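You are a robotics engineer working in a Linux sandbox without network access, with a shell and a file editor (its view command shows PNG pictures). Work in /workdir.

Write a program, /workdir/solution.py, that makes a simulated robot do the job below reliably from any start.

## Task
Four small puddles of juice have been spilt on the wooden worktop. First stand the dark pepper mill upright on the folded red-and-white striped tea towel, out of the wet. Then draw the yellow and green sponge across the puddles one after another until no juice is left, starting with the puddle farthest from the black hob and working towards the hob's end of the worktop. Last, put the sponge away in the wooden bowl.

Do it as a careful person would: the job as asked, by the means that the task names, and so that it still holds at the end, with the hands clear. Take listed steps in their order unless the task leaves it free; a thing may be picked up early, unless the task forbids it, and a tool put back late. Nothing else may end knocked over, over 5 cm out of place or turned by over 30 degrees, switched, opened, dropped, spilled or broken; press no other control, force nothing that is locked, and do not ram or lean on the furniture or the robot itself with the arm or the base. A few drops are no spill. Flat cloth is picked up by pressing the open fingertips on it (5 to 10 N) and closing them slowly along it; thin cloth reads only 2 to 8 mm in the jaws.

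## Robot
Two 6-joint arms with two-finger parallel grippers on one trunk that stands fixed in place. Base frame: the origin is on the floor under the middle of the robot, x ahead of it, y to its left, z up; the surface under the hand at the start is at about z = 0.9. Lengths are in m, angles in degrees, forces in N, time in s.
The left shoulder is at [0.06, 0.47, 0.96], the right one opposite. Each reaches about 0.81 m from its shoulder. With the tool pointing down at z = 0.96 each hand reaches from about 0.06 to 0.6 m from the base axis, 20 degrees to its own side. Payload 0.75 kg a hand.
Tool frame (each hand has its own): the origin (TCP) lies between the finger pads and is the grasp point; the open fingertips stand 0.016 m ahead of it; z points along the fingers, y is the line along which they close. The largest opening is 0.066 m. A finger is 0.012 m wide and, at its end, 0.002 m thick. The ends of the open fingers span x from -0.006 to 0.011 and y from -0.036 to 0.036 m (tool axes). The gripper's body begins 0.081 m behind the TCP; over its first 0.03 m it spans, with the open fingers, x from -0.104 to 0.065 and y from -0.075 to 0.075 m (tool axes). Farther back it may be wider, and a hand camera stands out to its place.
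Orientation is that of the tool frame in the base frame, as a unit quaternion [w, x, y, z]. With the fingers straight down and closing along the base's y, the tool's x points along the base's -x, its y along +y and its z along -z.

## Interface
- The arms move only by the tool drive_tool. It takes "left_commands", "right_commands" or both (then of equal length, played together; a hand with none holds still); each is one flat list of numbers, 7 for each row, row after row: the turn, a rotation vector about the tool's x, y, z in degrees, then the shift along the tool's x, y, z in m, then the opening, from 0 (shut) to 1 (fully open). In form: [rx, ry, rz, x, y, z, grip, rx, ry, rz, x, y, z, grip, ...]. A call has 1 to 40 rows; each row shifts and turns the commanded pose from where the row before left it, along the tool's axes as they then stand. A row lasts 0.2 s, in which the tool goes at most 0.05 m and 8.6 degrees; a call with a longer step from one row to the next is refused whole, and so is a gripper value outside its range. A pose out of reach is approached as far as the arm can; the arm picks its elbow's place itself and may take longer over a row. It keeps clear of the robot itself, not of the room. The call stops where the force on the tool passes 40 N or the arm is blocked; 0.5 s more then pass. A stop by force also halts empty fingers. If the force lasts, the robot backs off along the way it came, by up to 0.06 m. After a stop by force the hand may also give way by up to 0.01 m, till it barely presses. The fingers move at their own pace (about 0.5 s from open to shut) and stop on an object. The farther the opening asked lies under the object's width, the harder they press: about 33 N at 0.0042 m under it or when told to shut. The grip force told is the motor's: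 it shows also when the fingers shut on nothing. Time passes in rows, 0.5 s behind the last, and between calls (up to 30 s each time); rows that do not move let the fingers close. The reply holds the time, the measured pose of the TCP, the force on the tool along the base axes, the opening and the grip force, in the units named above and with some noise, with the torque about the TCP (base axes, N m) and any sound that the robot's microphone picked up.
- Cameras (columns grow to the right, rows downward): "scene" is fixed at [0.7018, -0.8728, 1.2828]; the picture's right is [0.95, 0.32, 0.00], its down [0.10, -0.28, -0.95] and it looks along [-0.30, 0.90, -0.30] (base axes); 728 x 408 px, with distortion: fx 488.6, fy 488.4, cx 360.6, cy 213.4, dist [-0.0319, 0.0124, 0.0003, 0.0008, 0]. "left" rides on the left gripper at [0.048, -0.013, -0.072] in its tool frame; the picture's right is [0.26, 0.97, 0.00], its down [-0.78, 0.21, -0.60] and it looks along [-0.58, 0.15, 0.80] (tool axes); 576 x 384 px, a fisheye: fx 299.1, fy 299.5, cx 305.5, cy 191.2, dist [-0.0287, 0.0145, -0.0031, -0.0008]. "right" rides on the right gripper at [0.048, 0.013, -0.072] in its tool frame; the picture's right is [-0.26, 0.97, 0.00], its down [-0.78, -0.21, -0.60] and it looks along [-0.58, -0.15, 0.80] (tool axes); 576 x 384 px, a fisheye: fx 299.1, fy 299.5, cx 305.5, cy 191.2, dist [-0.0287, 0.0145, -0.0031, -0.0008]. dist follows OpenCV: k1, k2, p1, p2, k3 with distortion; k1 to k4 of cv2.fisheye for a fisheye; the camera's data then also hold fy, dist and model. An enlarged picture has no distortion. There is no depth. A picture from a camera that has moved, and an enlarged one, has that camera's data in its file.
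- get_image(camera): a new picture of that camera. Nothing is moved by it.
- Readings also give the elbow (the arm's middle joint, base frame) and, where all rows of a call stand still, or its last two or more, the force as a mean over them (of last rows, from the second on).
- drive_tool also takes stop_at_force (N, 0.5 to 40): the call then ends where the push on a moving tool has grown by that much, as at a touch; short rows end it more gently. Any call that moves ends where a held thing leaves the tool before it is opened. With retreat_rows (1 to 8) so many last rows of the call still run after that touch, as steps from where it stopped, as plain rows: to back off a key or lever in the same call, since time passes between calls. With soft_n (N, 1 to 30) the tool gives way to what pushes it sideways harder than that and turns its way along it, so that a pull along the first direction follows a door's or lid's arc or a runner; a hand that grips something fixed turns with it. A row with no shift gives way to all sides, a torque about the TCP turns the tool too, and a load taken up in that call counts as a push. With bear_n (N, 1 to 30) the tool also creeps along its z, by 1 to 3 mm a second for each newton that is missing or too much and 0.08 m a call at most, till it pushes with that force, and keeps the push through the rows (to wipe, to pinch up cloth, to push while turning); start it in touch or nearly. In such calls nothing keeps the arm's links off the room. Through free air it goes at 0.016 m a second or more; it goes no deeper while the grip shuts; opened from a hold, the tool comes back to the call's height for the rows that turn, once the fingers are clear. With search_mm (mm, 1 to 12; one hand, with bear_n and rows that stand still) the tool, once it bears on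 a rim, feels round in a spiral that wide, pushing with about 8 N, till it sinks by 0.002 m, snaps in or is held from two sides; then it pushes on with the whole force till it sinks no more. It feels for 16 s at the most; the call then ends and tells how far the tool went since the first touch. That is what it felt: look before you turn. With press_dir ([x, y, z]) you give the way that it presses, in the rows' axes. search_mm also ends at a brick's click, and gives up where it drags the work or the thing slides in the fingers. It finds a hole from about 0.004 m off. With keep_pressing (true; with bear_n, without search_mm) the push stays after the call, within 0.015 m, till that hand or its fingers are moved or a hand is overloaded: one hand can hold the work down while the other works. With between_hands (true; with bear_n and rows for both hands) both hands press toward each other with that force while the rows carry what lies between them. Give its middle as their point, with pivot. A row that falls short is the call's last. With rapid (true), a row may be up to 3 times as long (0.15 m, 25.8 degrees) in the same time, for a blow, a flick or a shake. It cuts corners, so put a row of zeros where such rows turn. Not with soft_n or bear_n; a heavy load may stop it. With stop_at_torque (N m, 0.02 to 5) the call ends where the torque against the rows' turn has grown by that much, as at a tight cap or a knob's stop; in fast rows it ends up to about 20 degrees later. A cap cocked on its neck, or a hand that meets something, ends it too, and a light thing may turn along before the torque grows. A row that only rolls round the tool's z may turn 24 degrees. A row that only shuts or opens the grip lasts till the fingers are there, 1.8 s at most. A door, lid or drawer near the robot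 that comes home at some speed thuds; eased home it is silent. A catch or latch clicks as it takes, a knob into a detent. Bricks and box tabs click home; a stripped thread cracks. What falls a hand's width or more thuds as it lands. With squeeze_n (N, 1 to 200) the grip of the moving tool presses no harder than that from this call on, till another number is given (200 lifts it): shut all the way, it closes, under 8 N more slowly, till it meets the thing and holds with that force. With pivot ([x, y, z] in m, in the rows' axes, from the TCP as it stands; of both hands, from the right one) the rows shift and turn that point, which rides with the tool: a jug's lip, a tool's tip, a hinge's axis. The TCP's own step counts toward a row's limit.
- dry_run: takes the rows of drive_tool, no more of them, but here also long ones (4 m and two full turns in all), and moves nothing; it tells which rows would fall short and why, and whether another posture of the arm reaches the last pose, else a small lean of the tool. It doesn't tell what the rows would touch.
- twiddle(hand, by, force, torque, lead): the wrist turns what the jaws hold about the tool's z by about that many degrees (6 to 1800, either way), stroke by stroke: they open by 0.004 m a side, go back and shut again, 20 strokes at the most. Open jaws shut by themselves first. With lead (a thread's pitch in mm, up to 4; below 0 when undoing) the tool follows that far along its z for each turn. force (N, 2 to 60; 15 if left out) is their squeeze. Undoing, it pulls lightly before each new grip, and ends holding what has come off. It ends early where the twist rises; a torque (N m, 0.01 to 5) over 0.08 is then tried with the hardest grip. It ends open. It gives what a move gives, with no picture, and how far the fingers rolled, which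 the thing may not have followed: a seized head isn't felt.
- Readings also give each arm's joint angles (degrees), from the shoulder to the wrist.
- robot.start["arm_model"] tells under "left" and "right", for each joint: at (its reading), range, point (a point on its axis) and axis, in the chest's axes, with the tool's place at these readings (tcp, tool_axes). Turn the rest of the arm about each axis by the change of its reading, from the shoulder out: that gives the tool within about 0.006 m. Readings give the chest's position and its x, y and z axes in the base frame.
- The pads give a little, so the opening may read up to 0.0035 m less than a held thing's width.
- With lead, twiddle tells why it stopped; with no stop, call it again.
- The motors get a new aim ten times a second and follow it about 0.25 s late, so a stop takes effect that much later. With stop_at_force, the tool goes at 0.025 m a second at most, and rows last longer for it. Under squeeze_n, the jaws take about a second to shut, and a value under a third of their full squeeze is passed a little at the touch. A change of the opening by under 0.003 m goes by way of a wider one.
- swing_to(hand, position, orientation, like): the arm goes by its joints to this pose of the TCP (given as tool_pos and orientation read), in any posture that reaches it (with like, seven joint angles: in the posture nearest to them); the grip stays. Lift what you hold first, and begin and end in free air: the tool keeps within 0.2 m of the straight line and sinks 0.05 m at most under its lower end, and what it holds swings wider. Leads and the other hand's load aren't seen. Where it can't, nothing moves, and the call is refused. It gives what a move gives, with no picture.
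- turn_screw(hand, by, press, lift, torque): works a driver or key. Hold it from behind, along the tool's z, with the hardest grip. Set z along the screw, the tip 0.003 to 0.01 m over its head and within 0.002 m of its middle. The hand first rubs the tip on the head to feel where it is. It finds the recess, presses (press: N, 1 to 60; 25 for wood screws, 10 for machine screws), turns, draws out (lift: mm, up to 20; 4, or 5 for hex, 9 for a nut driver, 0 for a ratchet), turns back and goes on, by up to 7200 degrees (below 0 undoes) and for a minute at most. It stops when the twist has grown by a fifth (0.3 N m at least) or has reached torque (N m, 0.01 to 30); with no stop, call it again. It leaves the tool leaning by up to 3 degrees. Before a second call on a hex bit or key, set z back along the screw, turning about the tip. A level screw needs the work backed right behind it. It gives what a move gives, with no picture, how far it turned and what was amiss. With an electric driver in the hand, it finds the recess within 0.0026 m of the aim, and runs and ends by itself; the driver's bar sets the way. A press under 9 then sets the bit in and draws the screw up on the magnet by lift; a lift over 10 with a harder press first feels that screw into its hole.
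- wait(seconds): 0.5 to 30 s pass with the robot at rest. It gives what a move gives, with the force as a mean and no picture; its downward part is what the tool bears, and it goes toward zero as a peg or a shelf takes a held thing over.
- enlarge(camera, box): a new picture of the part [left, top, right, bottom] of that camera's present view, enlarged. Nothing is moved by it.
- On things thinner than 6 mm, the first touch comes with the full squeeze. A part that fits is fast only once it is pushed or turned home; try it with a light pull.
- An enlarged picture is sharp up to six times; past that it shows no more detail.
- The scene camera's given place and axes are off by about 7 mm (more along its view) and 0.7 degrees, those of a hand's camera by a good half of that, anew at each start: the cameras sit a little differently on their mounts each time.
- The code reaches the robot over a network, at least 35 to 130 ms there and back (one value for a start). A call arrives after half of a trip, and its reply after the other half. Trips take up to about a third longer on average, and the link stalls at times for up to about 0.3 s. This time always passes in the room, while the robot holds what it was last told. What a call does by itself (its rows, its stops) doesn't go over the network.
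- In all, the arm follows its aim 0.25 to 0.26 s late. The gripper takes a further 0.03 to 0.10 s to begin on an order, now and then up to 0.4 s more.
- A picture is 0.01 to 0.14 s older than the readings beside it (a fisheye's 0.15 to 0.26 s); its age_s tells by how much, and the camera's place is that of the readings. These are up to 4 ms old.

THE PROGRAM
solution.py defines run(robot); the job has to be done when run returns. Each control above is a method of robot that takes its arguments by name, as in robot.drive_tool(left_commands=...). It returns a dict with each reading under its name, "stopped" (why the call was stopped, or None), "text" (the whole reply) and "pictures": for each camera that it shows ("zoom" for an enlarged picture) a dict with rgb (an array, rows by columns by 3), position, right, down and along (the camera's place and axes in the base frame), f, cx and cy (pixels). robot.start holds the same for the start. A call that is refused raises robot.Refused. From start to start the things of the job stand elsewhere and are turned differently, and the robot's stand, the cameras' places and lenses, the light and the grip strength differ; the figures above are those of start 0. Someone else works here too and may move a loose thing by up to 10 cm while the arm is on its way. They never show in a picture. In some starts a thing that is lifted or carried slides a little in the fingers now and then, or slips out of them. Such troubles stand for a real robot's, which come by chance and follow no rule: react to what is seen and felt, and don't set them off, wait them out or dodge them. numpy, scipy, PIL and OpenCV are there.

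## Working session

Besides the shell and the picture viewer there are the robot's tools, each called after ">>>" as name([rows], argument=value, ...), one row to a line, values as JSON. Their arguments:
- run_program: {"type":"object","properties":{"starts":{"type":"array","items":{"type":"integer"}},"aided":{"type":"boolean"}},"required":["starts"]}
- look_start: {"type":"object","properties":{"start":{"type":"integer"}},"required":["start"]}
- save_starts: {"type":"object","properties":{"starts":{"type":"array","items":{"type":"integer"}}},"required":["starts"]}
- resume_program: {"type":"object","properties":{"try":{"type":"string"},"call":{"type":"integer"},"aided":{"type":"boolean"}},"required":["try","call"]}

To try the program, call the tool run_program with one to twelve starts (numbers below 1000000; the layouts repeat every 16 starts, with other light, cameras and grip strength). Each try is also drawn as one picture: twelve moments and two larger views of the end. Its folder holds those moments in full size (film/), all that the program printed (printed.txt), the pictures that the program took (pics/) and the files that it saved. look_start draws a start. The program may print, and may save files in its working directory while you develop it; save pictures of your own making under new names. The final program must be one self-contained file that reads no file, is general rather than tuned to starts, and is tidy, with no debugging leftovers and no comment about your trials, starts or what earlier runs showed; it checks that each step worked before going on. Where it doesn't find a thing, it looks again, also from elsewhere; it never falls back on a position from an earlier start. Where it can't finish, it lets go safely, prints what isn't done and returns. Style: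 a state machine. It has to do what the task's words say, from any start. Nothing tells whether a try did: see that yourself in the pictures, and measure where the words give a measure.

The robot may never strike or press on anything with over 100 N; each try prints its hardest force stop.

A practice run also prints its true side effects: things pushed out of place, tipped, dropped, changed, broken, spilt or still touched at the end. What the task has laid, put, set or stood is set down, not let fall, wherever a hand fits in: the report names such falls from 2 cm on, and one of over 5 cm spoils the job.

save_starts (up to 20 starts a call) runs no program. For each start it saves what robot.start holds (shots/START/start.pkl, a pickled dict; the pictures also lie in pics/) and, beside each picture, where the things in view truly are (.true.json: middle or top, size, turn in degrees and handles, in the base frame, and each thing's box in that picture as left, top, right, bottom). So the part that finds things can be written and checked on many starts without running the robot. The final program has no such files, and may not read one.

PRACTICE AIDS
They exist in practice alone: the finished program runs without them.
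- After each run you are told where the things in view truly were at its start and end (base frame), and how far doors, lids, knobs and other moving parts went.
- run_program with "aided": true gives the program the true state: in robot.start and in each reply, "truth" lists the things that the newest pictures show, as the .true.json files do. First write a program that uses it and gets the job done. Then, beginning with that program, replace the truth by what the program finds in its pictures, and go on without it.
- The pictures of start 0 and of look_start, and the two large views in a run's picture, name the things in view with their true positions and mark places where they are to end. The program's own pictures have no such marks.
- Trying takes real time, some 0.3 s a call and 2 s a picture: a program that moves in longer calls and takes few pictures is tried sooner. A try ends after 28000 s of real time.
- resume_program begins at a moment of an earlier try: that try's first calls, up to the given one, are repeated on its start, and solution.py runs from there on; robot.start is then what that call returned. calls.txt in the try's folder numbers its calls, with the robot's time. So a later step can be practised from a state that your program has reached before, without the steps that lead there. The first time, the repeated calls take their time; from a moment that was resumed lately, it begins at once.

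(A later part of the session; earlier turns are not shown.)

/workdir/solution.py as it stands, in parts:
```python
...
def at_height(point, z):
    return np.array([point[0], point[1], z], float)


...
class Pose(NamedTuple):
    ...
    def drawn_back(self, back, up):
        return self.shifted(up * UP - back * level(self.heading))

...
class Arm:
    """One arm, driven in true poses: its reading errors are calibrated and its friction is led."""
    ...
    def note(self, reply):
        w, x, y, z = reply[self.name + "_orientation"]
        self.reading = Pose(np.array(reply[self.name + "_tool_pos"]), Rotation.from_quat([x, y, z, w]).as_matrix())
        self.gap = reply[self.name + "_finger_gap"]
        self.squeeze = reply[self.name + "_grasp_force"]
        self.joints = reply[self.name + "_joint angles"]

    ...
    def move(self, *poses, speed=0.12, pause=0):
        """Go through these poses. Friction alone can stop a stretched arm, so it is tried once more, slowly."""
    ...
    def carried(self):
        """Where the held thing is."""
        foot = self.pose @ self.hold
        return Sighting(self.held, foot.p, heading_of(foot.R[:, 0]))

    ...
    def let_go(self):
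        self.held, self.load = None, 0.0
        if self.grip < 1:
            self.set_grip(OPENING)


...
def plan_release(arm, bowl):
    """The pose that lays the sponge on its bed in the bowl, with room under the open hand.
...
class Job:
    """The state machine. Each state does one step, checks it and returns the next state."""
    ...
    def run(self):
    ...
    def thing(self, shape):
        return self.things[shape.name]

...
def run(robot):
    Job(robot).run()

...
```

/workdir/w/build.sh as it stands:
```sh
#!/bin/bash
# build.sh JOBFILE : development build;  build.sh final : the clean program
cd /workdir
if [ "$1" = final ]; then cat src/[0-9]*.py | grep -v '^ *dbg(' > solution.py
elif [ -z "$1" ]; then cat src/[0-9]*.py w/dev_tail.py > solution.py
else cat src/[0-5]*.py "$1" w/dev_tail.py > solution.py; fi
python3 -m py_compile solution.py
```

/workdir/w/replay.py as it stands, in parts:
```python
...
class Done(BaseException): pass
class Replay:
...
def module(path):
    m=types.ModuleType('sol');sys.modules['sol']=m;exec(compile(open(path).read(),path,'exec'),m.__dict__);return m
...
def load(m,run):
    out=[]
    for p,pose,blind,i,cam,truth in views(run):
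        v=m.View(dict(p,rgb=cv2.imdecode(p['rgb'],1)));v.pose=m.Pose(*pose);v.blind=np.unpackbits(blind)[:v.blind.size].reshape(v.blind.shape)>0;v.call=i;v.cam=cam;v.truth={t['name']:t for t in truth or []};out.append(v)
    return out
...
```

```bash
cd /workdir && ls -t w/*.py | head -30; cat w/replay.py 2>/dev/null | head -60; tail -22 runs/072_start21608/notes.txt; sed -n 136,147p runs/071_start21608/calls.txt;  sed -n 134,150p runs/072_start21608/calls.txt
```

```text
w/t_sw4.py
w/cand_v7.py
w/t_j5.py
w/t_sw3.py
w/t_sw2.py
w/t_sw.py
w/verify3.py
w/t_rel6.py
w/final_v6.py
w/t_rel.py
w/final_v5.py
w/ent2.py
w/var1.py
w/entry2.py
w/final_v4.py
w/stick2.py
w/stick_b.py
w/ent.py
w/t_bowl2.py
w/t_bowl.py
w/final_v3.py
w/rel.py
w/t_room.py
w/final_v2.py
w/t_tilt.py
w/mill_only.py
w/mill_inj.py
w/t_lean9.py
w/t_lean8.py
w/t_lean7.py
import pickle,cv2,sys,types,numpy as np
def unpack(r):
    r=dict(r);r['pictures']={k:dict(v,rgb=cv2.imdecode(v['rgb'],1)) for k,v in r.get('pictures',{}).items()};return r
class Done(BaseException): pass
class Replay:
    class Refused(Exception): pass
    def __init__(s,run):
        D=pickle.load(open(f'/workdir/runs/{run}/log.pkl','rb'));s.start=unpack(D['start']);s.log=D['log'];s.i=0;s.truth=None
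    def __getattr__(s,name):
        def call(**k):
            if s.i>=len(s.log) or s.log[s.i][0]!=name: raise Done(f'{s.i} {name}')
            s.i+=1;r=unpack(s.log[s.i-1][2])
            if r.get('truth'): s.truth={t['name']:t for t in r['truth']}
            return r
        return call
def module(path):
    m=types.ModuleType('sol');sys.modules['sol']=m;exec(compile(open(path).read(),path,'exec'),m.__dict__);return m
def current():
    import glob
    m=types.ModuleType('cur');sys.modules['cur']=m
    for f in sorted(glob.glob('/workdir/src/[0-9]*.py')): exec(compile(open(f).read(),f,'exec'),m.__dict__)
    m.dbg=lambda *a:None
    return m
def views(run):
    """all views of a run, posed as the run posed them (cached)"""
    import os
    f=f'/workdir/runs/{run}/views.pkl'
    if not os.path.exists(f):
        m=module(f'/workdir/runs/{run}/solution.py');V=[];init=m.View.__init__;r=Replay(run)
        def spy(s,p): init(s,p);V.append((s,p,r.i))
        m.View.__init__=spy;m._LOG=r.log
        try: m._run(r)
        except Done as e: print('diverged',e)
        except Exception as e: print('exc',repr(e))
        pickle.dump([(dict(p,rgb=cv2.imencode('.png',p['rgb'])[1]),tuple(v.pose),np.packbits(v.blind),i,r.log[i-1][1].get('camera'),r.log[i-1][2].get('truth')) for v,p,i in V if i>0 and r.log[i-1][0] in('get_image','enlarge')],open(f,'wb'))
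    return pickle.load(open(f,'rb'))
def load(m,run):
    out=[]
    for p,pose,blind,i,cam,truth in views(run):
        v=m.View(dict(p,rgb=cv2.imdecode(p['rgb'],1)));v.pose=m.Pose(*pose);v.blind=np.unpackbits(blind)[:v.blind.size].reshape(v.blind.shape)>0;v.call=i;v.cam=cam;v.truth={t['name']:t for t in truth or []};out.append(v)
    return out
if __name__=='__main__':
    for r in sys.argv[1:]: views(r)
[120] == wipe
[123] pressed [ 0.252   2.5846 -0.4463] 
[126] == check_puddle
[131] left [0, None]
[131] == choose
[131] == carry_sponge
[134] find bowl 2 [ 0.5661 -0.3712  0.9   ] 0 0.56
[137] find bowl 2 [ 0.5654 -0.3707  0.9   ] 0 0.59
[139] == release_sponge
[139] release [ 0.5575 -0.372   0.9605] 11.1025 34.0186 46.0186
[140] before 
[141] after 
[146] overlap 0.9687 0.5362
[147] == check_sponge
[150] find bowl 2 [ 0.5666 -0.3731  0.9   ] 0 0.56
[152] green 68/65
[152] == choose
[152] == inspect
[156] find tea towel 3 [0.3986 0.1977 0.9   ] 28 0.49
[156] find pepper mill 3 [0.4001 0.1973 0.917 ] 0 0.66
[156] == finish
[157] cpu 24.3892
136 207.3 s get_image
137 209.1 s drive_tool
138 211.7 s drive_tool
139 214.3 s drive_tool
140 216.2 s drive_tool
141 217.6 s drive_tool
142 219.4 s drive_tool
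143 219.6 s get_image
144 221.6 s drive_tool
145 221.7 s get_image
146 223.4 s drive_tool
147 227.0 s drive_tool
134 204.8 s get_image
135 208.5 s drive_tool
136 208.6 s get_image
137 209.1 s get_image
138 211.1 s drive_tool
139 213.7 s drive_tool
140 216.3 s drive_tool
141 218.2 s drive_tool
142 219.6 s drive_tool
143 221.5 s drive_tool
144 221.7 s get_image
145 223.7 s drive_tool
146 223.8 s get_image
147 225.5 s drive_tool
148 229.1 s drive_tool
149 229.2 s get_image
150 229.7 s get_image
```

```bash
cd /workdir && cat > w/mkstate.py <<'E'
import sys,pickle
sys.path.insert(0,'/workdir/w')
from replay import *
m=module('/workdir/runs/072_start21608/solution.py'); r=Replay('072_start21608'); m._LOG=r.log
def stop(self): raise Done('here')
m.Job.release_sponge=stop
real=m.Arm.let_go
job=m.Job(r)
try: job.run()
except Done as e: print(e, r.i)
release=m.plan_release(job.right, job.thing(m.BOWL))
job.right.move(release,speed=0.04,pause=1)
job.things['sponge']=job.right.carried()._replace(p=m.at_height(job.right.carried().p,m.TOP))
job.right.let_go()
job.robot=job.left.robot=job.right.robot=None; job.visits=m.Counter()
pickle.dump(job,open('/workdir/w/state.pkl','wb'))
E
python3 w/mkstate.py; ls -la w/state.pkl
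cat > w/resume_tail.py <<'E'

class _U(_pickle.Unpickler):
    def find_class(self, mod, name):
        return globals()[name] if mod == "sol" else super().find_class(mod, name)
def _run(robot):
    job = _U(open("/workdir/w/state.pkl", "rb")).load()
    job.robot = job.left.robot = job.right.robot = robot
    for arm in job.arms: arm.note(robot.start)
    first = [job.release_sponge]
    real = Job.choose
    def choose(self):
        return first.pop() if first else real(self)
    Job.choose = choose
    job.run()
E
w/build.sh && cat w/resume_tail.py >> solution.py && python3 -m py_compile solution.py
```

```text
here 139
-rw-r--r-- 1 agent agent 143298032 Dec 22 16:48 w/state.pkl
```

>>> resume_program(try="071_start21608", call=141)

```text
start 21608: the program ran to its end; ended at 333 s after 87 calls; force stops 0; side effects: sponge was let fall 3 cm into its place; picture: runs/073_start21608/film.png
truly, at the start (base frame, m): pepper mill middle [0.582, 0.122, 0.937], turned -40.0 degrees; folded tea towel middle [0.401, 0.2, 0.908], turned 118.0 degrees; sponge middle [0.622, -0.183, 0.916]; wooden bowl middle [0.575, -0.37, 0.931], turned -173.0 degrees
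truly, at the end (base frame, m): pepper mill middle [0.398, 0.199, 0.954], turned -51.0 degrees; folded tea towel middle [0.401, 0.2, 0.908], turned 118.0 degrees; sponge middle [0.559, -0.354, 0.949]; wooden bowl middle [0.575, -0.37, 0.931], turned -173.0 degrees; head of the pepper mill middle [0.398, 0.199, 1.021], turned to -0.1 degrees (shut 0.0, open 360.0); kitchen scale tare button middle [0.534, -0.675, 0.919], slid to -0.0 (shut 0.0, open 0.002)
truly, parts that move: kitchen scale tare button slides from 0 (shut) to 2 (open) mm: -0 at the start, -0 to -0 on the way, -0 at the end; head of the pepper mill turns from 0 (shut) to 360 (open) degrees: 0 at the start, -0.1 to 0 on the way, -0.1 at the end
release_sponge: the sponge sticks in the open fingers
Done.
```

```bash
cd /workdir; uptime; cat runs/073_start21608/notes.txt | tr '\n' ';'; python3 - <<'E'
import glob,cv2,numpy as np
F=sorted(glob.glob('/workdir/runs/073_start21608/pics/*_right.png'))
T=[]
for f in F[:30]:
    t=cv2.resize(cv2.imread(f),(288,192),interpolation=cv2.INTER_AREA); cv2.putText(t,f.split('/')[-1][:3],(2,185),0,0.6,(0,255,255),2); T.append(t)
while len(T)%6: T.append(0*T[0])
cv2.imwrite('/workdir/w/a.png',np.vstack([np.hstack(T[i:i+6]) for i in range(0,len(T),6)]))
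E
```

```text
 17:17:17 up  4:48,  0 users,  load average: 0.02, 0.02, 0.00
[0] == choose;[0] == release_sponge;[0] release [ 0.5575 -0.372   0.9605] 11.1025 34.0186 46.0186;[1] before ;[1] after ;[6] overlap 1.0 0.9584;[8] overlap 1.0 0.979;[8] loosen ;[17] overlap 1.0 0.9529;[19] overlap 1.0 0.973;[19] loosen ;[28] overlap 1.0 0.9697;[30] overlap 1.0 0.9759;[30] loosen ;[39] overlap 1.0 0.9579;[41] overlap 1.0 0.9735;[41] loosen ;[50] overlap 1.0 0.95;[52] overlap 1.0 0.9746;[52] loosen ;[61] overlap 1.0 0.9619;[63] overlap 1.0 0.9731;[63] loosen ;[69] took 0.0422 5.5;[69] SETBACK the sponge sticks in the open fingers;[69] == recover;[69] == choose;[69] == release_sponge;[69] release [ 0.5583 -0.3731  0.9662] 11.1025 37.1071 37.1071;[70] before ;[71] after ;[76] overlap 0.8777 0.3857;[77] == check_sponge;[80] find bowl 2 [ 0.5643 -0.3702  0.9   ] 0 0.54;[82] green 71/88;[82] == choose;[82] == inspect;[86] find tea towel 3 [0.3987 0.1973 0.9   ] 29 0.49;[86] find pepper mill 3 [0.399  0.1985 0.917 ] 0 0.61;[86] == finish;[87] cpu 4.0461;
```

View /workdir/w/a.png

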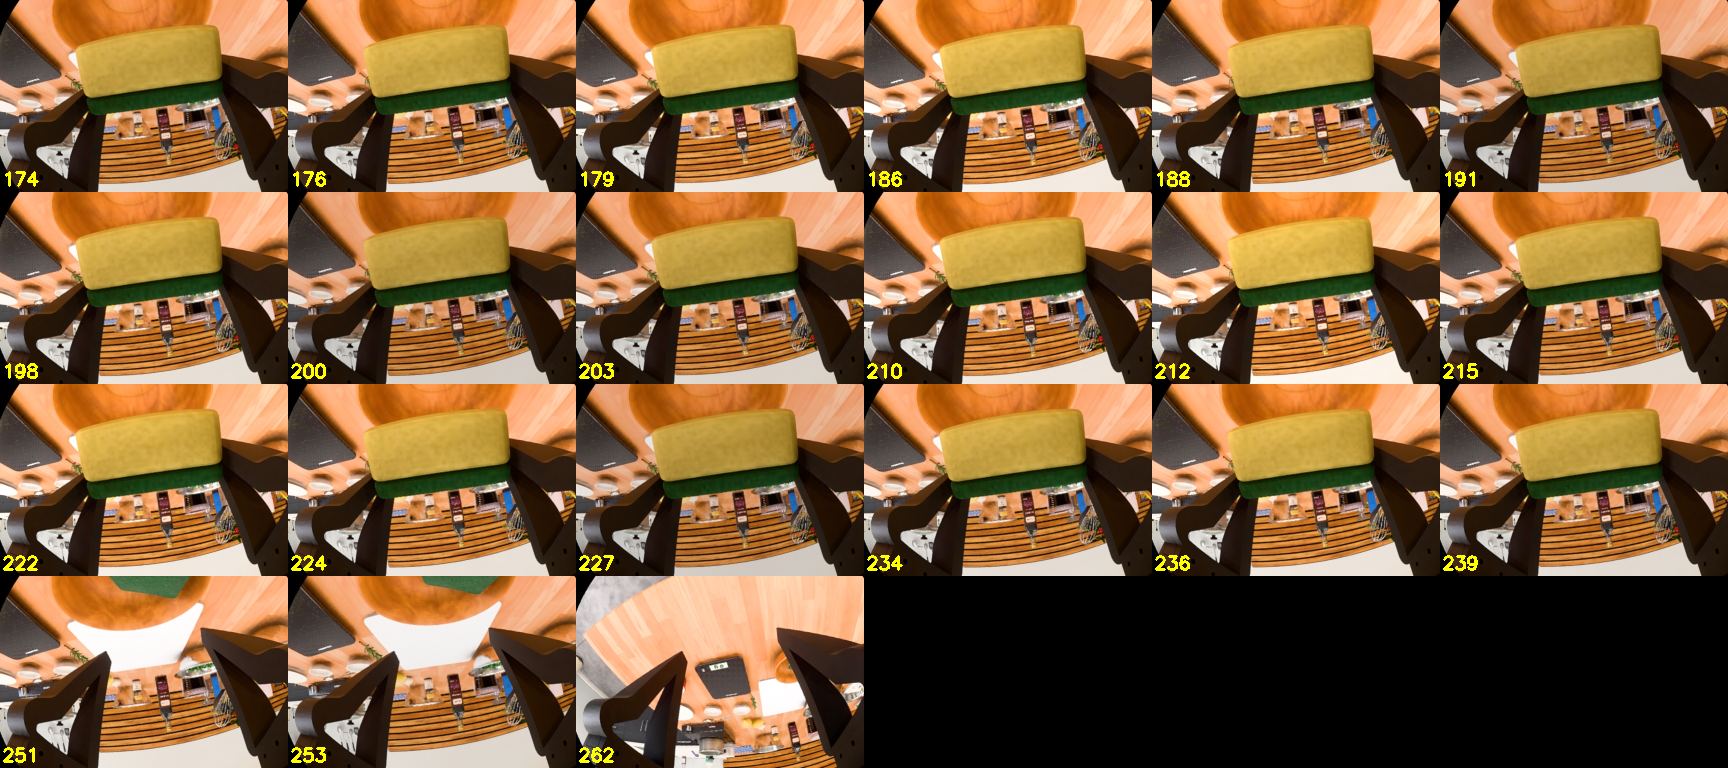

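```bash
cd /workdir && python3 - <<'E'
s=open('w/mkstate.py').read()
s=s.replace("job.right.let_go()\n","job.right.let_go()\njob.right.move(release.drawn_back(0,-m.SPONGE_SAG).drawn_back(0,0.031),speed=0.04)\nprint(r.i, job.right.reading.p)\n")
open('w/mkstate.py','w').write(s)
s=open('w/resume_tail.py').read()
s=s.replace("    first = [","    print('resumed at', job.right.reading.p)\n    first = [")
open('w/resume_tail.py','w').write(s)
E
time python3 w/mkstate.py; w/build.sh && cat w/resume_tail.py >> solution.py && python3 -m py_compile solution.py
```

```text
here 139
142 [ 0.5614 -0.3689  0.9802]
real	0m21.535s
user	0m21.063s
sys	0m0.641s
```

>>> resume_program(try="071_start21608", call=141)

```text
start 21608: the program ran to its end; ended at 240 s after 17 calls; force stops 0; side effects: none; picture: runs/074_start21608/film.png
truly, at the start (base frame, m): pepper mill middle [0.582, 0.122, 0.937], turned -40.0 degrees; folded tea towel middle [0.401, 0.2, 0.908], turned 118.0 degrees; sponge middle [0.622, -0.183, 0.916]; wooden bowl middle [0.575, -0.37, 0.931], turned -173.0 degrees
truly, at the end (base frame, m): pepper mill middle [0.398, 0.199, 0.954], turned -51.0 degrees; folded tea towel middle [0.401, 0.2, 0.908], turned 118.0 degrees; sponge middle [0.563, -0.371, 0.942]; wooden bowl middle [0.575, -0.37, 0.931], turned -173.0 degrees; head of the pepper mill middle [0.398, 0.199, 1.021], turned to -0.1 degrees (shut 0.0, open 360.0); kitchen scale tare button middle [0.534, -0.675, 0.919], slid to -0.0 (shut 0.0, open 0.002)
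truly, parts that move: head of the pepper mill turns from 0 (shut) to 360 (open) degrees: -0.1 at the start, -0.1 to -0.1 on the way, -0.1 at the end; kitchen scale tare button slides from 0 (shut) to 2 (open) mm: -0 at the start, -0 to -0 on the way, -0 at the end
resumed at [ 0.5607 -0.369   0.9807]
Done.
```

```bash
cd /workdir && w/build.sh && sed 's/first = \[job.release_sponge\]/job.right.move(plan_release(job.right, job.thing(BOWL)).drawn_back(0.02, 0.06), speed=0.06); first = [job.check_sponge]/' w/resume_tail.py >> solution.py && python3 -m py_compile solution.py; tail -8 solution.py
```

```text
    for arm in job.arms: arm.note(robot.start)
    print('resumed at', job.right.reading.p)
    job.right.move(plan_release(job.right, job.thing(BOWL)).drawn_back(0.02, 0.06), speed=0.06); first = [job.check_sponge]
    real = Job.choose
    def choose(self):
        return first.pop() if first else real(self)
    Job.choose = choose
    job.run()
```

>>> resume_program(try="071_start21608", call=141)

```text
start 21608: the program ran to its end; ended at 335 s after 88 calls; force stops 0; side effects: none; picture: runs/075_start21608/film.png
truly, at the start (base frame, m): pepper mill middle [0.582, 0.122, 0.937], turned -40.0 degrees; folded tea towel middle [0.401, 0.2, 0.908], turned 118.0 degrees; sponge middle [0.622, -0.183, 0.916]; wooden bowl middle [0.575, -0.37, 0.931], turned -173.0 degrees
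truly, at the end (base frame, m): pepper mill middle [0.398, 0.199, 0.954], turned -51.0 degrees; folded tea towel middle [0.401, 0.2, 0.908], turned 118.0 degrees; sponge middle [0.572, -0.359, 0.94]; wooden bowl middle [0.58, -0.366, 0.931], turned -163.0 degrees; head of the pepper mill middle [0.398, 0.199, 1.021], turned to -0.1 degrees (shut 0.0, open 360.0); kitchen scale tare button middle [0.534, -0.675, 0.919], slid to -0.0 (shut 0.0, open 0.002)
truly, parts that move: head of the pepper mill turns from 0 (shut) to 360 (open) degrees: -0.1 at the start, -0.1 to -0.1 on the way, -0.1 at the end; kitchen scale tare button slides from 0 (shut) to 2 (open) mm: -0 at the start, -0 to -0 on the way, -0 at the end
resumed at [ 0.5607 -0.369   0.9807]
check_sponge: the sponge sticks in the open fingers
Done.
```

```bash
cd /workdir; cat runs/075_start21608/notes.txt | tr '\n' ';'; echo; w/build.sh final && python3 w/lint.py; cp solution.py w/final_v7.py; rm -rf w/src_v7; cp -r src w/src_v7; md5sum solution.py; diff w/final_v6.py solution.py; python3 - <<'E'
import glob,cv2,numpy as np
F=sorted(glob.glob('/workdir/runs/075_start21608/pics/*_right.png'))
T=[]
for f in F[:30]:
    t=cv2.resize(cv2.imread(f),(288,192),interpolation=cv2.INTER_AREA); cv2.putText(t,f.split('/')[-1][:3],(2,185),0,0.6,(0,255,255),2); T.append(t)
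while len(T)%6: T.append(0*T[0])
cv2.imwrite('/workdir/w/a.png',np.vstack([np.hstack(T[i:i+6]) for i in range(0,len(T),6)]))
E
```

```text
[1] == choose;[1] == check_sponge;[4] find bowl 2 [ 0.5659 -0.3703  0.9   ] 0 0.56;[6] green 0/0;[8] took 0.0422 5.8;[8] SETBACK the sponge sticks in the open fingers;[8] == recover;[8] == choose;[8] == carry_sponge;[10] find bowl 2 [ 0.5661 -0.3728  0.9   ] 0 0.58;[13] find bowl 2 [ 0.5659 -0.3738  0.9   ] 0 0.56;[15] == release_sponge;[15] release [ 0.5579 -0.375   0.9605] 10.76 34.0186 46.0186;[16] before ;[17] after ;[22] overlap 1.0 0.7141;[24] overlap 1.0 0.8631;[24] loosen ;[33] overlap 1.0 0.7962;[35] overlap 1.0 0.7367;[35] loosen ;[44] overlap 0.6634 0.2972;[46] overlap 0.5673 0.2962;[46] loosen ;[55] overlap 0.6259 0.5021;[57] overlap 0.6612 0.4854;[57] loosen ;[66] overlap 0.5503 0.6141;[68] overlap 0.5777 0.5791;[68] loosen ;[77] overlap 0.8361 0.6608;[78] == check_sponge;[81] find bowl 2 [ 0.5709 -0.3681  0.9   ] 0 0.59;[83] green 50/96;[83] == choose;[83] == inspect;[87] find tea towel 3 [0.3989 0.1976 0.9   ] 28 0.5;[87] find pepper mill 3 [0.3989 0.1985 0.917 ] 0 0.61;[87] == finish;[88] cpu 6.8422;
blank runs [] trailing ws 0
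838cce9cd5595c0bbac1dca80cace7c1  solution.py
674,675c674,675
<     def take(self, thing, squeeze, load):
<         """Close on a thing with this force. Returns whether it is held."""
---
>     def pinch(self, squeeze):
>         """Close the jaws with this force. Returns whether they meet something."""
678c678,682
<         if self.gripping:
---
>         return self.gripping
> 
>     def take(self, thing, squeeze, load):
>         """Close on a thing. Returns whether it is held."""
>         if self.pinch(squeeze):
969,970c973,977
<     def overlap(first, second):
<         return (np.sum(first & second) + 40) / (np.sum(first | second) + 40)
---
>     def overlap(first, second, if_empty=1):
>         return (np.sum(first & second) + 40 * if_empty) / (np.sum(first | second) + 40)
> 
>     def largest(mask):
>         return np.any(blobs(shrunk(mask, 2), 1)[:1], 0)
977c984,986
<     in_picture = overlap(*(np.any(blobs(shrunk(green_or_yellow(view), 2), 1)[:1], 0) for view in views))
---
>     whole = [largest(green_or_yellow(view)) for view in views]
>     scourer = [largest(green_or_yellow(view) & (greenness(view) > 0.5)) for view in views]
>     in_picture = max(overlap(*whole), overlap(*scourer, if_empty=0))
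1326a1336,1337
>         if shape is SPONGE and self.right.hold:
>             self.feel_for_sponge()
1336a1348,1354
>     def feel_for_sponge(self):
>         """A sponge that is not where it was left may have come along in the open jaws; if so, they hold it again."""
>         if self.right.pinch(SPONGE_SQUEEZE):
>             self.right.held = SPONGE
>             raise Setback("the sponge sticks in the open fingers")
>         self.right.let_go()
> 
1581a1600
>         """Either camera can ask for a second stroke; after that the nearer one decides."""
1591c1610
<         self.remnant = max(remains, key=len, default=puddle)
---
>         self.remnant = max(remains[:1] if self.strokes > 1 else remains, key=len, default=puddle)
```

View /workdir/w/a.png

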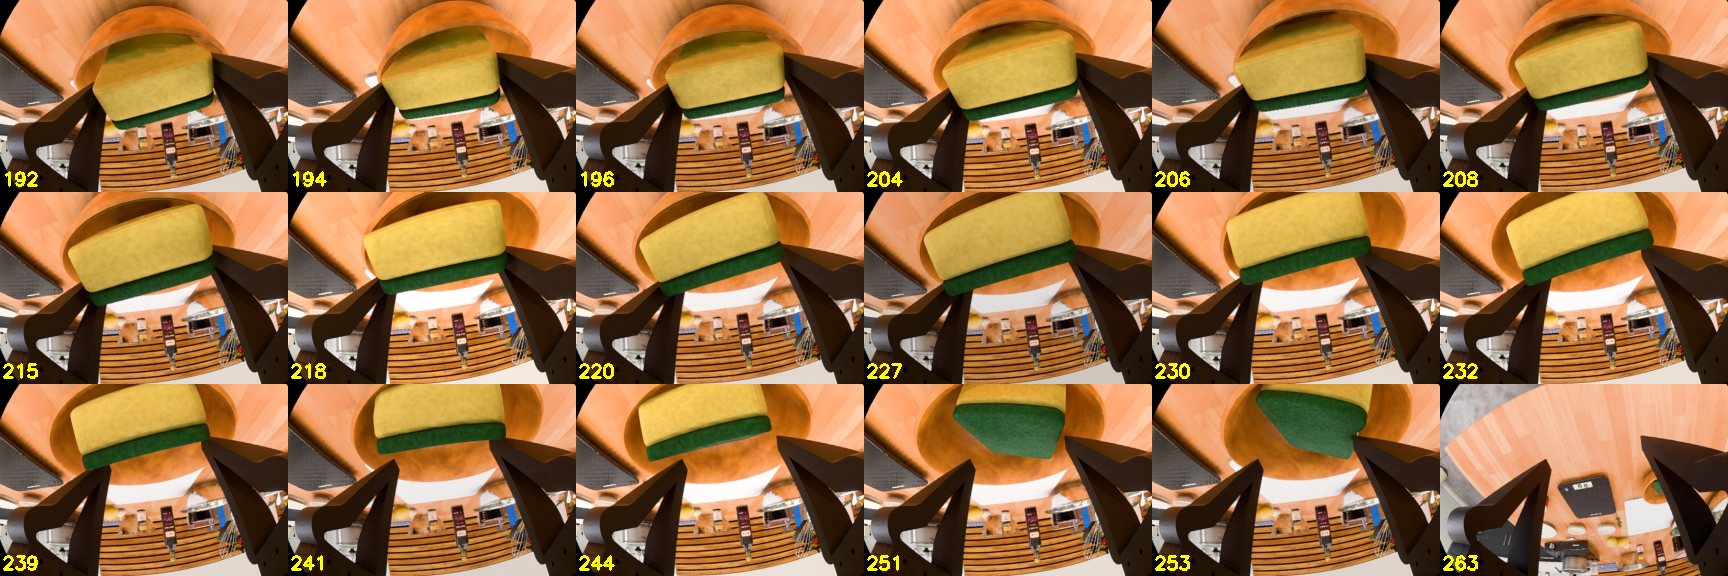

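>>> run_program(starts=[960004,960005,960006,960007,960008,960009,960010,960011,960012,960013,960014,960015])

```text
start 960004: the program ran to its end; ended at 260 s after 178 calls; force stops 0; side effects: none; picture: runs/076_start960004/film.png
truly, at the start (base frame, m): pepper mill middle [0.582, 0.272, 0.937], turned -40.0 degrees; folded tea towel middle [0.395, 0.482, 0.908], turned 166.0 degrees; sponge middle [0.596, -0.048, 0.916]; wooden bowl middle [0.572, -0.246, 0.931], turned -86.0 degrees; head of the pepper mill middle [0.582, 0.272, 1.004], turned to 0.0 degrees (shut 0.0, open 360.0); tied bunch of rosemary middle [0.659, 0.323, 1.055], turned -89.0 degrees; faceted glass middle [0.672, 0.313, 0.948], turned -40.0 degrees
truly, at the end (base frame, m): pepper mill middle [0.397, 0.481, 0.954], turned -17.0 degrees; folded tea towel middle [0.395, 0.482, 0.908], turned 166.0 degrees; sponge middle [0.574, -0.244, 0.937]; wooden bowl middle [0.572, -0.246, 0.931], turned -86.0 degrees; head of the pepper mill middle [0.397, 0.481, 1.021], turned to 0.0 degrees (shut 0.0, open 360.0); kitchen scale tare button middle [0.534, -0.525, 0.919], slid to -0.0 (shut 0.0, open 0.002); ramekin middle [0.57, -0.66, 0.923], turned -90.0 degrees
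truly, parts that move: head of the pepper mill turns from 0 (shut) to 360 (open) degrees: 0 at the start, 0 to 0 on the way, 0 at the end; kitchen scale tare button slides from 0 (shut) to 2 (open) mm: -0 at the start, -0 to -0 on the way, -0 at the end; right double base unit door turns from 0 (shut) to 108 (open) degrees: 0 at the start, 0 to 0 on the way, 0 at the end
Done.

start 960005: the program ran to its end; ended at 271 s after 187 calls; force stops 0; side effects: none; picture: runs/076_start960005/film.png
truly, at the start (base frame, m): pepper mill middle [0.582, 0.222, 0.937], turned -40.0 degrees; folded tea towel middle [0.403, 0.397, 0.908], turned 19.0 degrees; sponge middle [0.551, 0.038, 0.916]; wooden bowl middle [0.509, -0.316, 0.931], turned 139.0 degrees
truly, at the end (base frame, m): pepper mill middle [0.411, 0.395, 0.954], turned -27.0 degrees; folded tea towel middle [0.403, 0.397, 0.908], turned 19.0 degrees; sponge middle [0.511, -0.316, 0.937]; wooden bowl middle [0.509, -0.316, 0.931], turned 138.0 degrees; head of the pepper mill middle [0.411, 0.395, 1.021], turned to -0.0 degrees (shut 0.0, open 360.0); kitchen scale tare button middle [0.534, -0.575, 0.919], slid to -0.0 (shut 0.0, open 0.002); kitchen scale middle [0.62, -0.52, 0.909], turned -90.0 degrees; ramekin middle [0.57, -0.71, 0.923], turned -90.0 degrees
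truly, parts that move: head of the pepper mill turns from 0 (shut) to 360 (open) degrees: 0 at the start, 0 to 0 on the way, -0 at the end; kitchen scale tare button slides from 0 (shut) to 2 (open) mm: -0 at the start, -0 to -0 on the way, -0 at the end; right double base unit door turns from 0 (shut) to 108 (open) degrees: 0 at the start, 0 to 0 on the way, 0 at the end
Done.

start 960006: the program ran to its end; ended at 268 s after 181 calls; force stops 0; side effects: none; picture: runs/076_start960006/film.png
truly, at the start (base frame, m): pepper mill middle [0.632, 0.172, 0.937], turned -40.0 degrees; folded tea towel middle [0.355, 0.323, 0.908], turned -15.0 degrees; sponge middle [0.64, 0.052, 0.916]; wooden bowl middle [0.618, -0.358, 0.931], turned -88.0 degrees
truly, at the end (base frame, m): pepper mill middle [0.347, 0.322, 0.954], turned -40.0 degrees; folded tea towel middle [0.355, 0.323, 0.908], turned -15.0 degrees; sponge middle [0.614, -0.346, 0.943]; wooden bowl middle [0.618, -0.358, 0.931], turned -88.0 degrees; head of the pepper mill middle [0.347, 0.322, 1.021], turned to -0.0 degrees (shut 0.0, open 360.0); kitchen scale tare button middle [0.584, -0.625, 0.919], slid to -0.0 (shut 0.0, open 0.002)
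truly, parts that move: kitchen scale tare button slides from 0 (shut) to 2 (open) mm: -0 at the start, -0 to -0 on the way, -0 at the end; head of the pepper mill turns from 0 (shut) to 360 (open) degrees: 0 at the start, 0 to 0 on the way, -0 at the end; right double base unit door turns from 0 (shut) to 108 (open) degrees: 0 at the start, 0 to 0 on the way, 0 at the end
Done.

start 960007: the program ran to its end; ended at 256 s after 174 calls; force stops 0; side effects: none; picture: runs/076_start960007/film.png
truly, at the start (base frame, m): pepper mill middle [0.582, 0.222, 0.937], turned -40.0 degrees; folded tea towel middle [0.423, 0.383, 0.908], turned 159.0 degrees; sponge middle [0.577, -0.051, 0.916]; wooden bowl middle [0.585, -0.23, 0.931], turned -90.0 degrees
truly, at the end (base frame, m): pepper mill middle [0.426, 0.38, 0.954], turned -29.0 degrees; folded tea towel middle [0.423, 0.383, 0.908], turned 159.0 degrees; sponge middle [0.587, -0.232, 0.937]; wooden bowl middle [0.585, -0.23, 0.931], turned -90.0 degrees; head of the pepper mill middle [0.426, 0.38, 1.021], turned to -0.0 degrees (shut 0.0, open 360.0); kitchen scale tare button middle [0.534, -0.575, 0.919], slid to -0.0 (shut 0.0, open 0.002); kitchen scale middle [0.62, -0.52, 0.909], turned -90.0 degrees; ramekin middle [0.57, -0.71, 0.923], turned -90.0 degrees
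truly, parts that move: head of the pepper mill turns from 0 (shut) to 360 (open) degrees: 0 at the start, 0 to 0 on the way, -0 at the end; kitchen scale tare button slides from 0 (shut) to 2 (open) mm: -0 at the start, -0 to -0 on the way, -0 at the end; right double base unit door turns from 0 (shut) to 108 (open) degrees: 0 at the start, 0 to 0 on the way, 0 at the end
Done.

start 960008: the program ran to its end; ended at 245 s after 160 calls; force stops 0; side effects: none; picture: runs/076_start960008/film.png
truly, at the start (base frame, m): pepper mill middle [0.582, 0.122, 0.937], turned -40.0 degrees; folded tea towel middle [0.401, 0.2, 0.908], turned 118.0 degrees; sponge middle [0.622, -0.183, 0.916]; wooden bowl middle [0.575, -0.37, 0.931], turned -173.0 degrees
truly, at the end (base frame, m): pepper mill middle [0.398, 0.198, 0.954], turned -48.0 degrees; folded tea towel middle [0.401, 0.2, 0.908], turned 118.0 degrees; sponge middle [0.578, -0.371, 0.937]; wooden bowl middle [0.576, -0.37, 0.931], turned -172.0 degrees; head of the pepper mill middle [0.398, 0.198, 1.021], turned to -0.3 degrees (shut 0.0, open 360.0); kitchen scale tare button middle [0.534, -0.675, 0.919], slid to -0.0 (shut 0.0, open 0.002)
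truly, parts that move: kitchen scale tare button slides from 0 (shut) to 2 (open) mm: -0 at the start, -0 to -0 on the way, -0 at the end; head of the pepper mill turns from 0 (shut) to 360 (open) degrees: 0 at the start, -0.3 to 0 on the way, -0.3 at the end; right double base unit door turns from 0 (shut) to 108 (open) degrees: 0 at the start, 0 to 0 on the way, 0 at the end
Done.

start 960009: the program ran to its end; ended at 253 s after 175 calls; force stops 0; side effects: none; picture: runs/076_start960009/film.png
truly, at the start (base frame, m): pepper mill middle [0.582, 0.122, 0.937], turned -40.0 degrees; folded tea towel middle [0.409, 0.296, 0.908], turned 23.0 degrees; sponge middle [0.563, -0.11, 0.916]; wooden bowl middle [0.471, -0.399, 0.931], turned -3.0 degrees; head of the pepper mill middle [0.582, 0.122, 1.004], turned to 0.0 degrees (shut 0.0, open 360.0)
truly, at the end (base frame, m): pepper mill middle [0.413, 0.292, 0.954], turned -33.0 degrees; folded tea towel middle [0.409, 0.296, 0.908], turned 23.0 degrees; sponge middle [0.469, -0.391, 0.94]; wooden bowl middle [0.471, -0.399, 0.931], turned -3.0 degrees; head of the pepper mill middle [0.413, 0.292, 1.021], turned to 0.0 degrees (shut 0.0, open 360.0); kitchen scale tare button middle [0.534, -0.675, 0.919], slid to -0.0 (shut 0.0, open 0.002)
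truly, parts that move: head of the pepper mill turns from 0 (shut) to 360 (open) degrees: 0 at the start, 0 to 0 on the way, 0 at the end; kitchen scale tare button slides from 0 (shut) to 2 (open) mm: -0 at the start, -0 to -0 on the way, -0 at the end; right double base unit door turns from 0 (shut) to 108 (open) degrees: 0 at the start, 0 to 0 on the way, 0 at the end
Done.

start 960010: the program ran to its end; ended at 254 s after 169 calls; force stops 0; side effects: none; picture: runs/076_start960010/film.png
truly, at the start (base frame, m): pepper mill middle [0.582, 0.222, 0.937], turned -40.0 degrees; folded tea towel middle [0.335, 0.4, 0.908], turned -99.0 degrees; sponge middle [0.541, -0.086, 0.916]; wooden bowl middle [0.489, -0.314, 0.931], turned 101.0 degrees
truly, at the end (base frame, m): pepper mill middle [0.342, 0.399, 0.954], turned -29.0 degrees; folded tea towel middle [0.335, 0.4, 0.908], turned -99.0 degrees; sponge middle [0.492, -0.315, 0.937]; wooden bowl middle [0.491, -0.314, 0.931], turned 102.0 degrees; head of the pepper mill middle [0.342, 0.399, 1.021], turned to -0.0 degrees (shut 0.0, open 360.0); kitchen scale tare button middle [0.534, -0.575, 0.919], slid to -0.0 (shut 0.0, open 0.002); kitchen scale middle [0.62, -0.52, 0.909], turned -90.0 degrees; ramekin middle [0.57, -0.71, 0.923], turned -90.0 degrees
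truly, parts that move: kitchen scale tare button slides from 0 (shut) to 2 (open) mm: -0 at the start, -0 to -0 on the way, -0 at the end; head of the pepper mill turns from 0 (shut) to 360 (open) degrees: 0 at the start, 0 to 0 on the way, -0 at the end; right double base unit door turns from 0 (shut) to 108 (open) degrees: 0 at the start, 0 to 0 on the way, 0 at the end
Done.

start 960011: the program ran to its end; ended at 264 s after 185 calls; force stops 0; side effects: none; picture: runs/076_start960011/film.png
truly, at the start (base frame, m): pepper mill middle [0.582, 0.272, 0.937], turned -40.0 degrees; folded tea towel middle [0.357, 0.408, 0.908], turned -158.0 degrees; sponge middle [0.618, 0.003, 0.916]; wooden bowl middle [0.584, -0.244, 0.931], turned -89.0 degrees; kitchen scale tare button middle [0.534, -0.525, 0.919], slid to -0.0 (shut 0.0, open 0.002); kitchen scale middle [0.62, -0.47, 0.909], turned -90.0 degrees; ramekin middle [0.57, -0.66, 0.923], turned -90.0 degrees
truly, at the end (base frame, m): pepper mill middle [0.35, 0.399, 0.954], turned -29.0 degrees; folded tea towel middle [0.357, 0.408, 0.908], turned -158.0 degrees; sponge middle [0.587, -0.243, 0.937]; wooden bowl middle [0.586, -0.243, 0.931], turned -89.0 degrees; head of the pepper mill middle [0.35, 0.399, 1.021], turned to 0.8 degrees (shut 0.0, open 360.0); kitchen scale tare button middle [0.534, -0.525, 0.919], slid to -0.0 (shut 0.0, open 0.002); ramekin middle [0.57, -0.66, 0.923], turned -90.0 degrees; kitchen scale middle [0.62, -0.47, 0.909], turned -90.0 degrees
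truly, parts that move: kitchen scale tare button slides from 0 (shut) to 2 (open) mm: -0 at the start, -0 to -0 on the way, -0 at the end; head of the pepper mill turns from 0 (shut) to 360 (open) degrees: 0 at the start, 0 to 0.8 on the way, 0.8 at the end; right double base unit door turns from 0 (shut) to 108 (open) degrees: 0 at the start, 0 to 0 on the way, 0 at the end
Done.

start 960012: the program ran to its end; ended at 261 s after 171 calls; force stops 0; side effects: none; picture: runs/076_start960012/film.png
truly, at the start (base frame, m): pepper mill middle [0.582, 0.222, 0.937], turned -40.0 degrees; folded tea towel middle [0.38, 0.301, 0.908], turned 75.0 degrees; sponge middle [0.63, 0.003, 0.916]; wooden bowl middle [0.564, -0.306, 0.931], turned -41.0 degrees
truly, at the end (base frame, m): pepper mill middle [0.386, 0.3, 0.954], turned -42.0 degrees; folded tea towel middle [0.38, 0.301, 0.908], turned 75.0 degrees; sponge middle [0.567, -0.306, 0.937]; wooden bowl middle [0.566, -0.306, 0.931], turned -41.0 degrees; head of the pepper mill middle [0.386, 0.3, 1.021], turned to -0.0 degrees (shut 0.0, open 360.0); kitchen scale tare button middle [0.534, -0.575, 0.919], slid to -0.0 (shut 0.0, open 0.002); ramekin middle [0.57, -0.71, 0.923], turned -90.0 degrees; kitchen scale middle [0.62, -0.52, 0.909], turned -90.0 degrees
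truly, parts that move: head of the pepper mill turns from 0 (shut) to 360 (open) degrees: 0 at the start, 0 to 0 on the way, -0 at the end; kitchen scale tare button slides from 0 (shut) to 2 (open) mm: -0 at the start, -0 to -0 on the way, -0 at the end; right double base unit door turns from 0 (shut) to 108 (open) degrees: 0 at the start, 0 to 0 on the way, 0 at the end
Done.

start 960013: the program ran to its end; ended at 260 s after 177 calls; force stops 0; side effects: none; picture: runs/076_start960013/film.png
truly, at the start (base frame, m): pepper mill middle [0.632, 0.272, 0.937], turned -40.0 degrees; folded tea towel middle [0.385, 0.37, 0.908], turned -49.0 degrees; sponge middle [0.617, 0.036, 0.916]; wooden bowl middle [0.635, -0.222, 0.931], turned -81.0 degrees
truly, at the end (base frame, m): pepper mill middle [0.387, 0.367, 0.954], turned -38.0 degrees; folded tea towel middle [0.385, 0.37, 0.908], turned -49.0 degrees; sponge middle [0.637, -0.221, 0.937]; wooden bowl middle [0.635, -0.222, 0.931], turned -81.0 degrees; head of the pepper mill middle [0.387, 0.367, 1.021], turned to 0.0 degrees (shut 0.0, open 360.0); kitchen scale tare button middle [0.584, -0.525, 0.919], slid to -0.0 (shut 0.0, open 0.002)
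truly, parts that move: kitchen scale tare button slides from 0 (shut) to 2 (open) mm: -0 at the start, -0 to -0 on the way, -0 at the end; head of the pepper mill turns from 0 (shut) to 360 (open) degrees: 0 at the start, 0 to 0 on the way, 0 at the end; right double base unit door turns from 0 (shut) to 108 (open) degrees: 0 at the start, 0 to 0 on the way, 0 at the end
Done.

start 960014: the program ran to its end; ended at 234 s after 166 calls; force stops 0; side effects: none; picture: runs/076_start960014/film.png
truly, at the start (base frame, m): pepper mill middle [0.582, 0.122, 0.937], turned -40.0 degrees; folded tea towel middle [0.369, 0.316, 0.908], turned -127.0 degrees; sponge middle [0.592, -0.08, 0.916]; wooden bowl middle [0.576, -0.303, 0.931], turned -13.0 degrees; head of the pepper mill middle [0.582, 0.122, 1.004], turned to 0.0 degrees (shut 0.0, open 360.0); top of the pepper mill middle [0.582, 0.122, 0.972], turned -40.0 degrees
truly, at the end (base frame, m): pepper mill middle [0.376, 0.316, 0.954], turned -33.0 degrees; folded tea towel middle [0.369, 0.316, 0.908], turned -127.0 degrees; sponge middle [0.578, -0.303, 0.937]; wooden bowl middle [0.576, -0.303, 0.931], turned -13.0 degrees; head of the pepper mill middle [0.376, 0.316, 1.021], turned to 0.0 degrees (shut 0.0, open 360.0); top of the pepper mill middle [0.376, 0.316, 0.989], turned -33.0 degrees; kitchen scale tare button middle [0.534, -0.675, 0.919], slid to -0.0 (shut 0.0, open 0.002)
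truly, parts that move: head of the pepper mill turns from 0 (shut) to 360 (open) degrees: 0 at the start, 0 to 0 on the way, 0 at the end; kitchen scale tare button slides from 0 (shut) to 2 (open) mm: -0 at the start, -0 to -0 on the way, -0 at the end; right double base unit door turns from 0 (shut) to 108 (open) degrees: 0 at the start, 0 to 0 on the way, 0 at the end
Done.

start 960015: the program ran to its end; ended at 249 s after 171 calls; force stops 0; side effects: none; picture: runs/076_start960015/film.png
truly, at the start (base frame, m): pepper mill middle [0.582, 0.122, 0.937], turned -40.0 degrees; folded tea towel middle [0.395, 0.262, 0.908], turned 123.0 degrees; sponge middle [0.571, -0.17, 0.916]; wooden bowl middle [0.485, -0.428, 0.931], turned 175.0 degrees
truly, at the end (base frame, m): pepper mill middle [0.396, 0.26, 0.954], turned -40.0 degrees; folded tea towel middle [0.395, 0.262, 0.908], turned 123.0 degrees; sponge middle [0.488, -0.429, 0.937]; wooden bowl middle [0.485, -0.428, 0.931], turned 175.0 degrees; head of the pepper mill middle [0.396, 0.26, 1.021], turned to 0.0 degrees (shut 0.0, open 360.0); kitchen scale tare button middle [0.534, -0.675, 0.919], slid to -0.0 (shut 0.0, open 0.002)
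truly, parts that move: head of the pepper mill turns from 0 (shut) to 360 (open) degrees: 0 at the start, 0 to 0 on the way, 0 at the end; kitchen scale tare button slides from 0 (shut) to 2 (open) mm: -0 at the start, -0 to -0 on the way, -0 at the end; right double base unit door turns from 0 (shut) to 108 (open) degrees: 0 at the start, 0 to 0 on the way, 0 at the end
Done.
```

```bash
cd /workdir; A=$(ls runs | grep ^076); python3 w/verify.py w/a.png $A; python3 w/verify3.py w/b.png $A; cat w/verify.py w/verify3.py
```

```text
/workdir/runs/076_start960011 has 6 checks
/workdir/runs/076_start960015 has 5 checks
/076_start960004 sway pictures 2 checks 4 'Done.\n'
/076_start960005 sway pictures 8 checks 4 'Done.\n'
/076_start960006 sway pictures 2 checks 4 'Done.\n'
/076_start960007 sway pictures 2 checks 4 'Done.\n'
/076_start960008 sway pictures 2 checks 4 'Done.\n'
/076_start960009 sway pictures 3 checks 4 'Done.\n'
/076_start960010 sway pictures 2 checks 4 'Done.\n'
/076_start960011 sway pictures 2 checks 6 'Done.\n'
/076_start960012 sway pictures 2 checks 4 'Done.\n'
/076_start960013 sway pictures 2 checks 4 'Done.\n'
/076_start960014 sway pictures 2 checks 4 'Done.\n'
/076_start960015 sway pictures 2 checks 5 'Done.\n'
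import sys,glob,json,cv2,numpy as np,os
sys.path.insert(0,'/workdir')
from solution import View,plane
def load(p):
    d=json.load(open(p[:-4]+'.json')); d['rgb']=cv2.imread(p)[...,::-1]; return View(d)
rows=[]
for run in sys.argv[2:]:
    run=glob.glob('/workdir/runs/'+run+'*')[0]
    pics=sorted(glob.glob(run+'/pics/*.png')); names=[os.path.basename(p) for p in pics]
    after=[p for i,p in enumerate(pics) if p.endswith('scene.png') and i+1<len(pics) and 'zoom' in names[i+1]]
    scenes=[p for p in pics if p.endswith('scene.png')]
    grid=plane((0.44,-0.03),(0.14,0.27),0.0018,0.9)[::-1,::-1]
    tiles=[]
    for p in [scenes[1]]+after[:5]+[scenes[-1]]:
        v=load(p); t=np.clip(v.sample(v.rgb,grid),0,255).astype(np.uint8)[...,::-1].copy()
        cv2.putText(t,run[-3:]+' '+os.path.basename(p)[:3],(2,12),0,0.4,(0,0,0),1); tiles.append(t)
    while len(tiles)<6: tiles.insert(-1,0*tiles[0])
    if len(tiles)>6: print(run,'has',len(after),'checks'); tiles=tiles[:5]+tiles[-1:]
    rows.append(np.hstack(tiles))
cv2.imwrite(sys.argv[1],np.vstack(rows))
import sys,glob,cv2,numpy as np,os
rows=[]
for run in sys.argv[2:]:
    run='/workdir/runs/'+run
    N=[os.path.basename(p) for p in sorted(glob.glob(run+'/pics/*.png'))]
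    last=max(i for i,n in enumerate(N) if 'zoom' in n)
    z=sorted(glob.glob(run+'/pics/*zoom.png'))[::2]
    print(run[-16:], 'sway pictures', sum('right' in n for n in N[last:])-1, 'checks', len(z), repr(open(run+'/printed.txt').read()))
    t=[cv2.resize(cv2.imread(p),(192,128),interpolation=cv2.INTER_AREA) for p in z]
    for p,i in zip(z,t): cv2.putText(i,run[-3:]+' '+os.path.basename(p)[:3],(2,12),0,0.4,(0,0,0),1)
    rows.append(np.hstack((t+[0*t[0]]*5)[:5]))
h=len(rows)//2
cv2.imwrite(sys.argv[1],np.hstack([np.vstack(rows[:h]),np.vstack(rows[h:])]))
```

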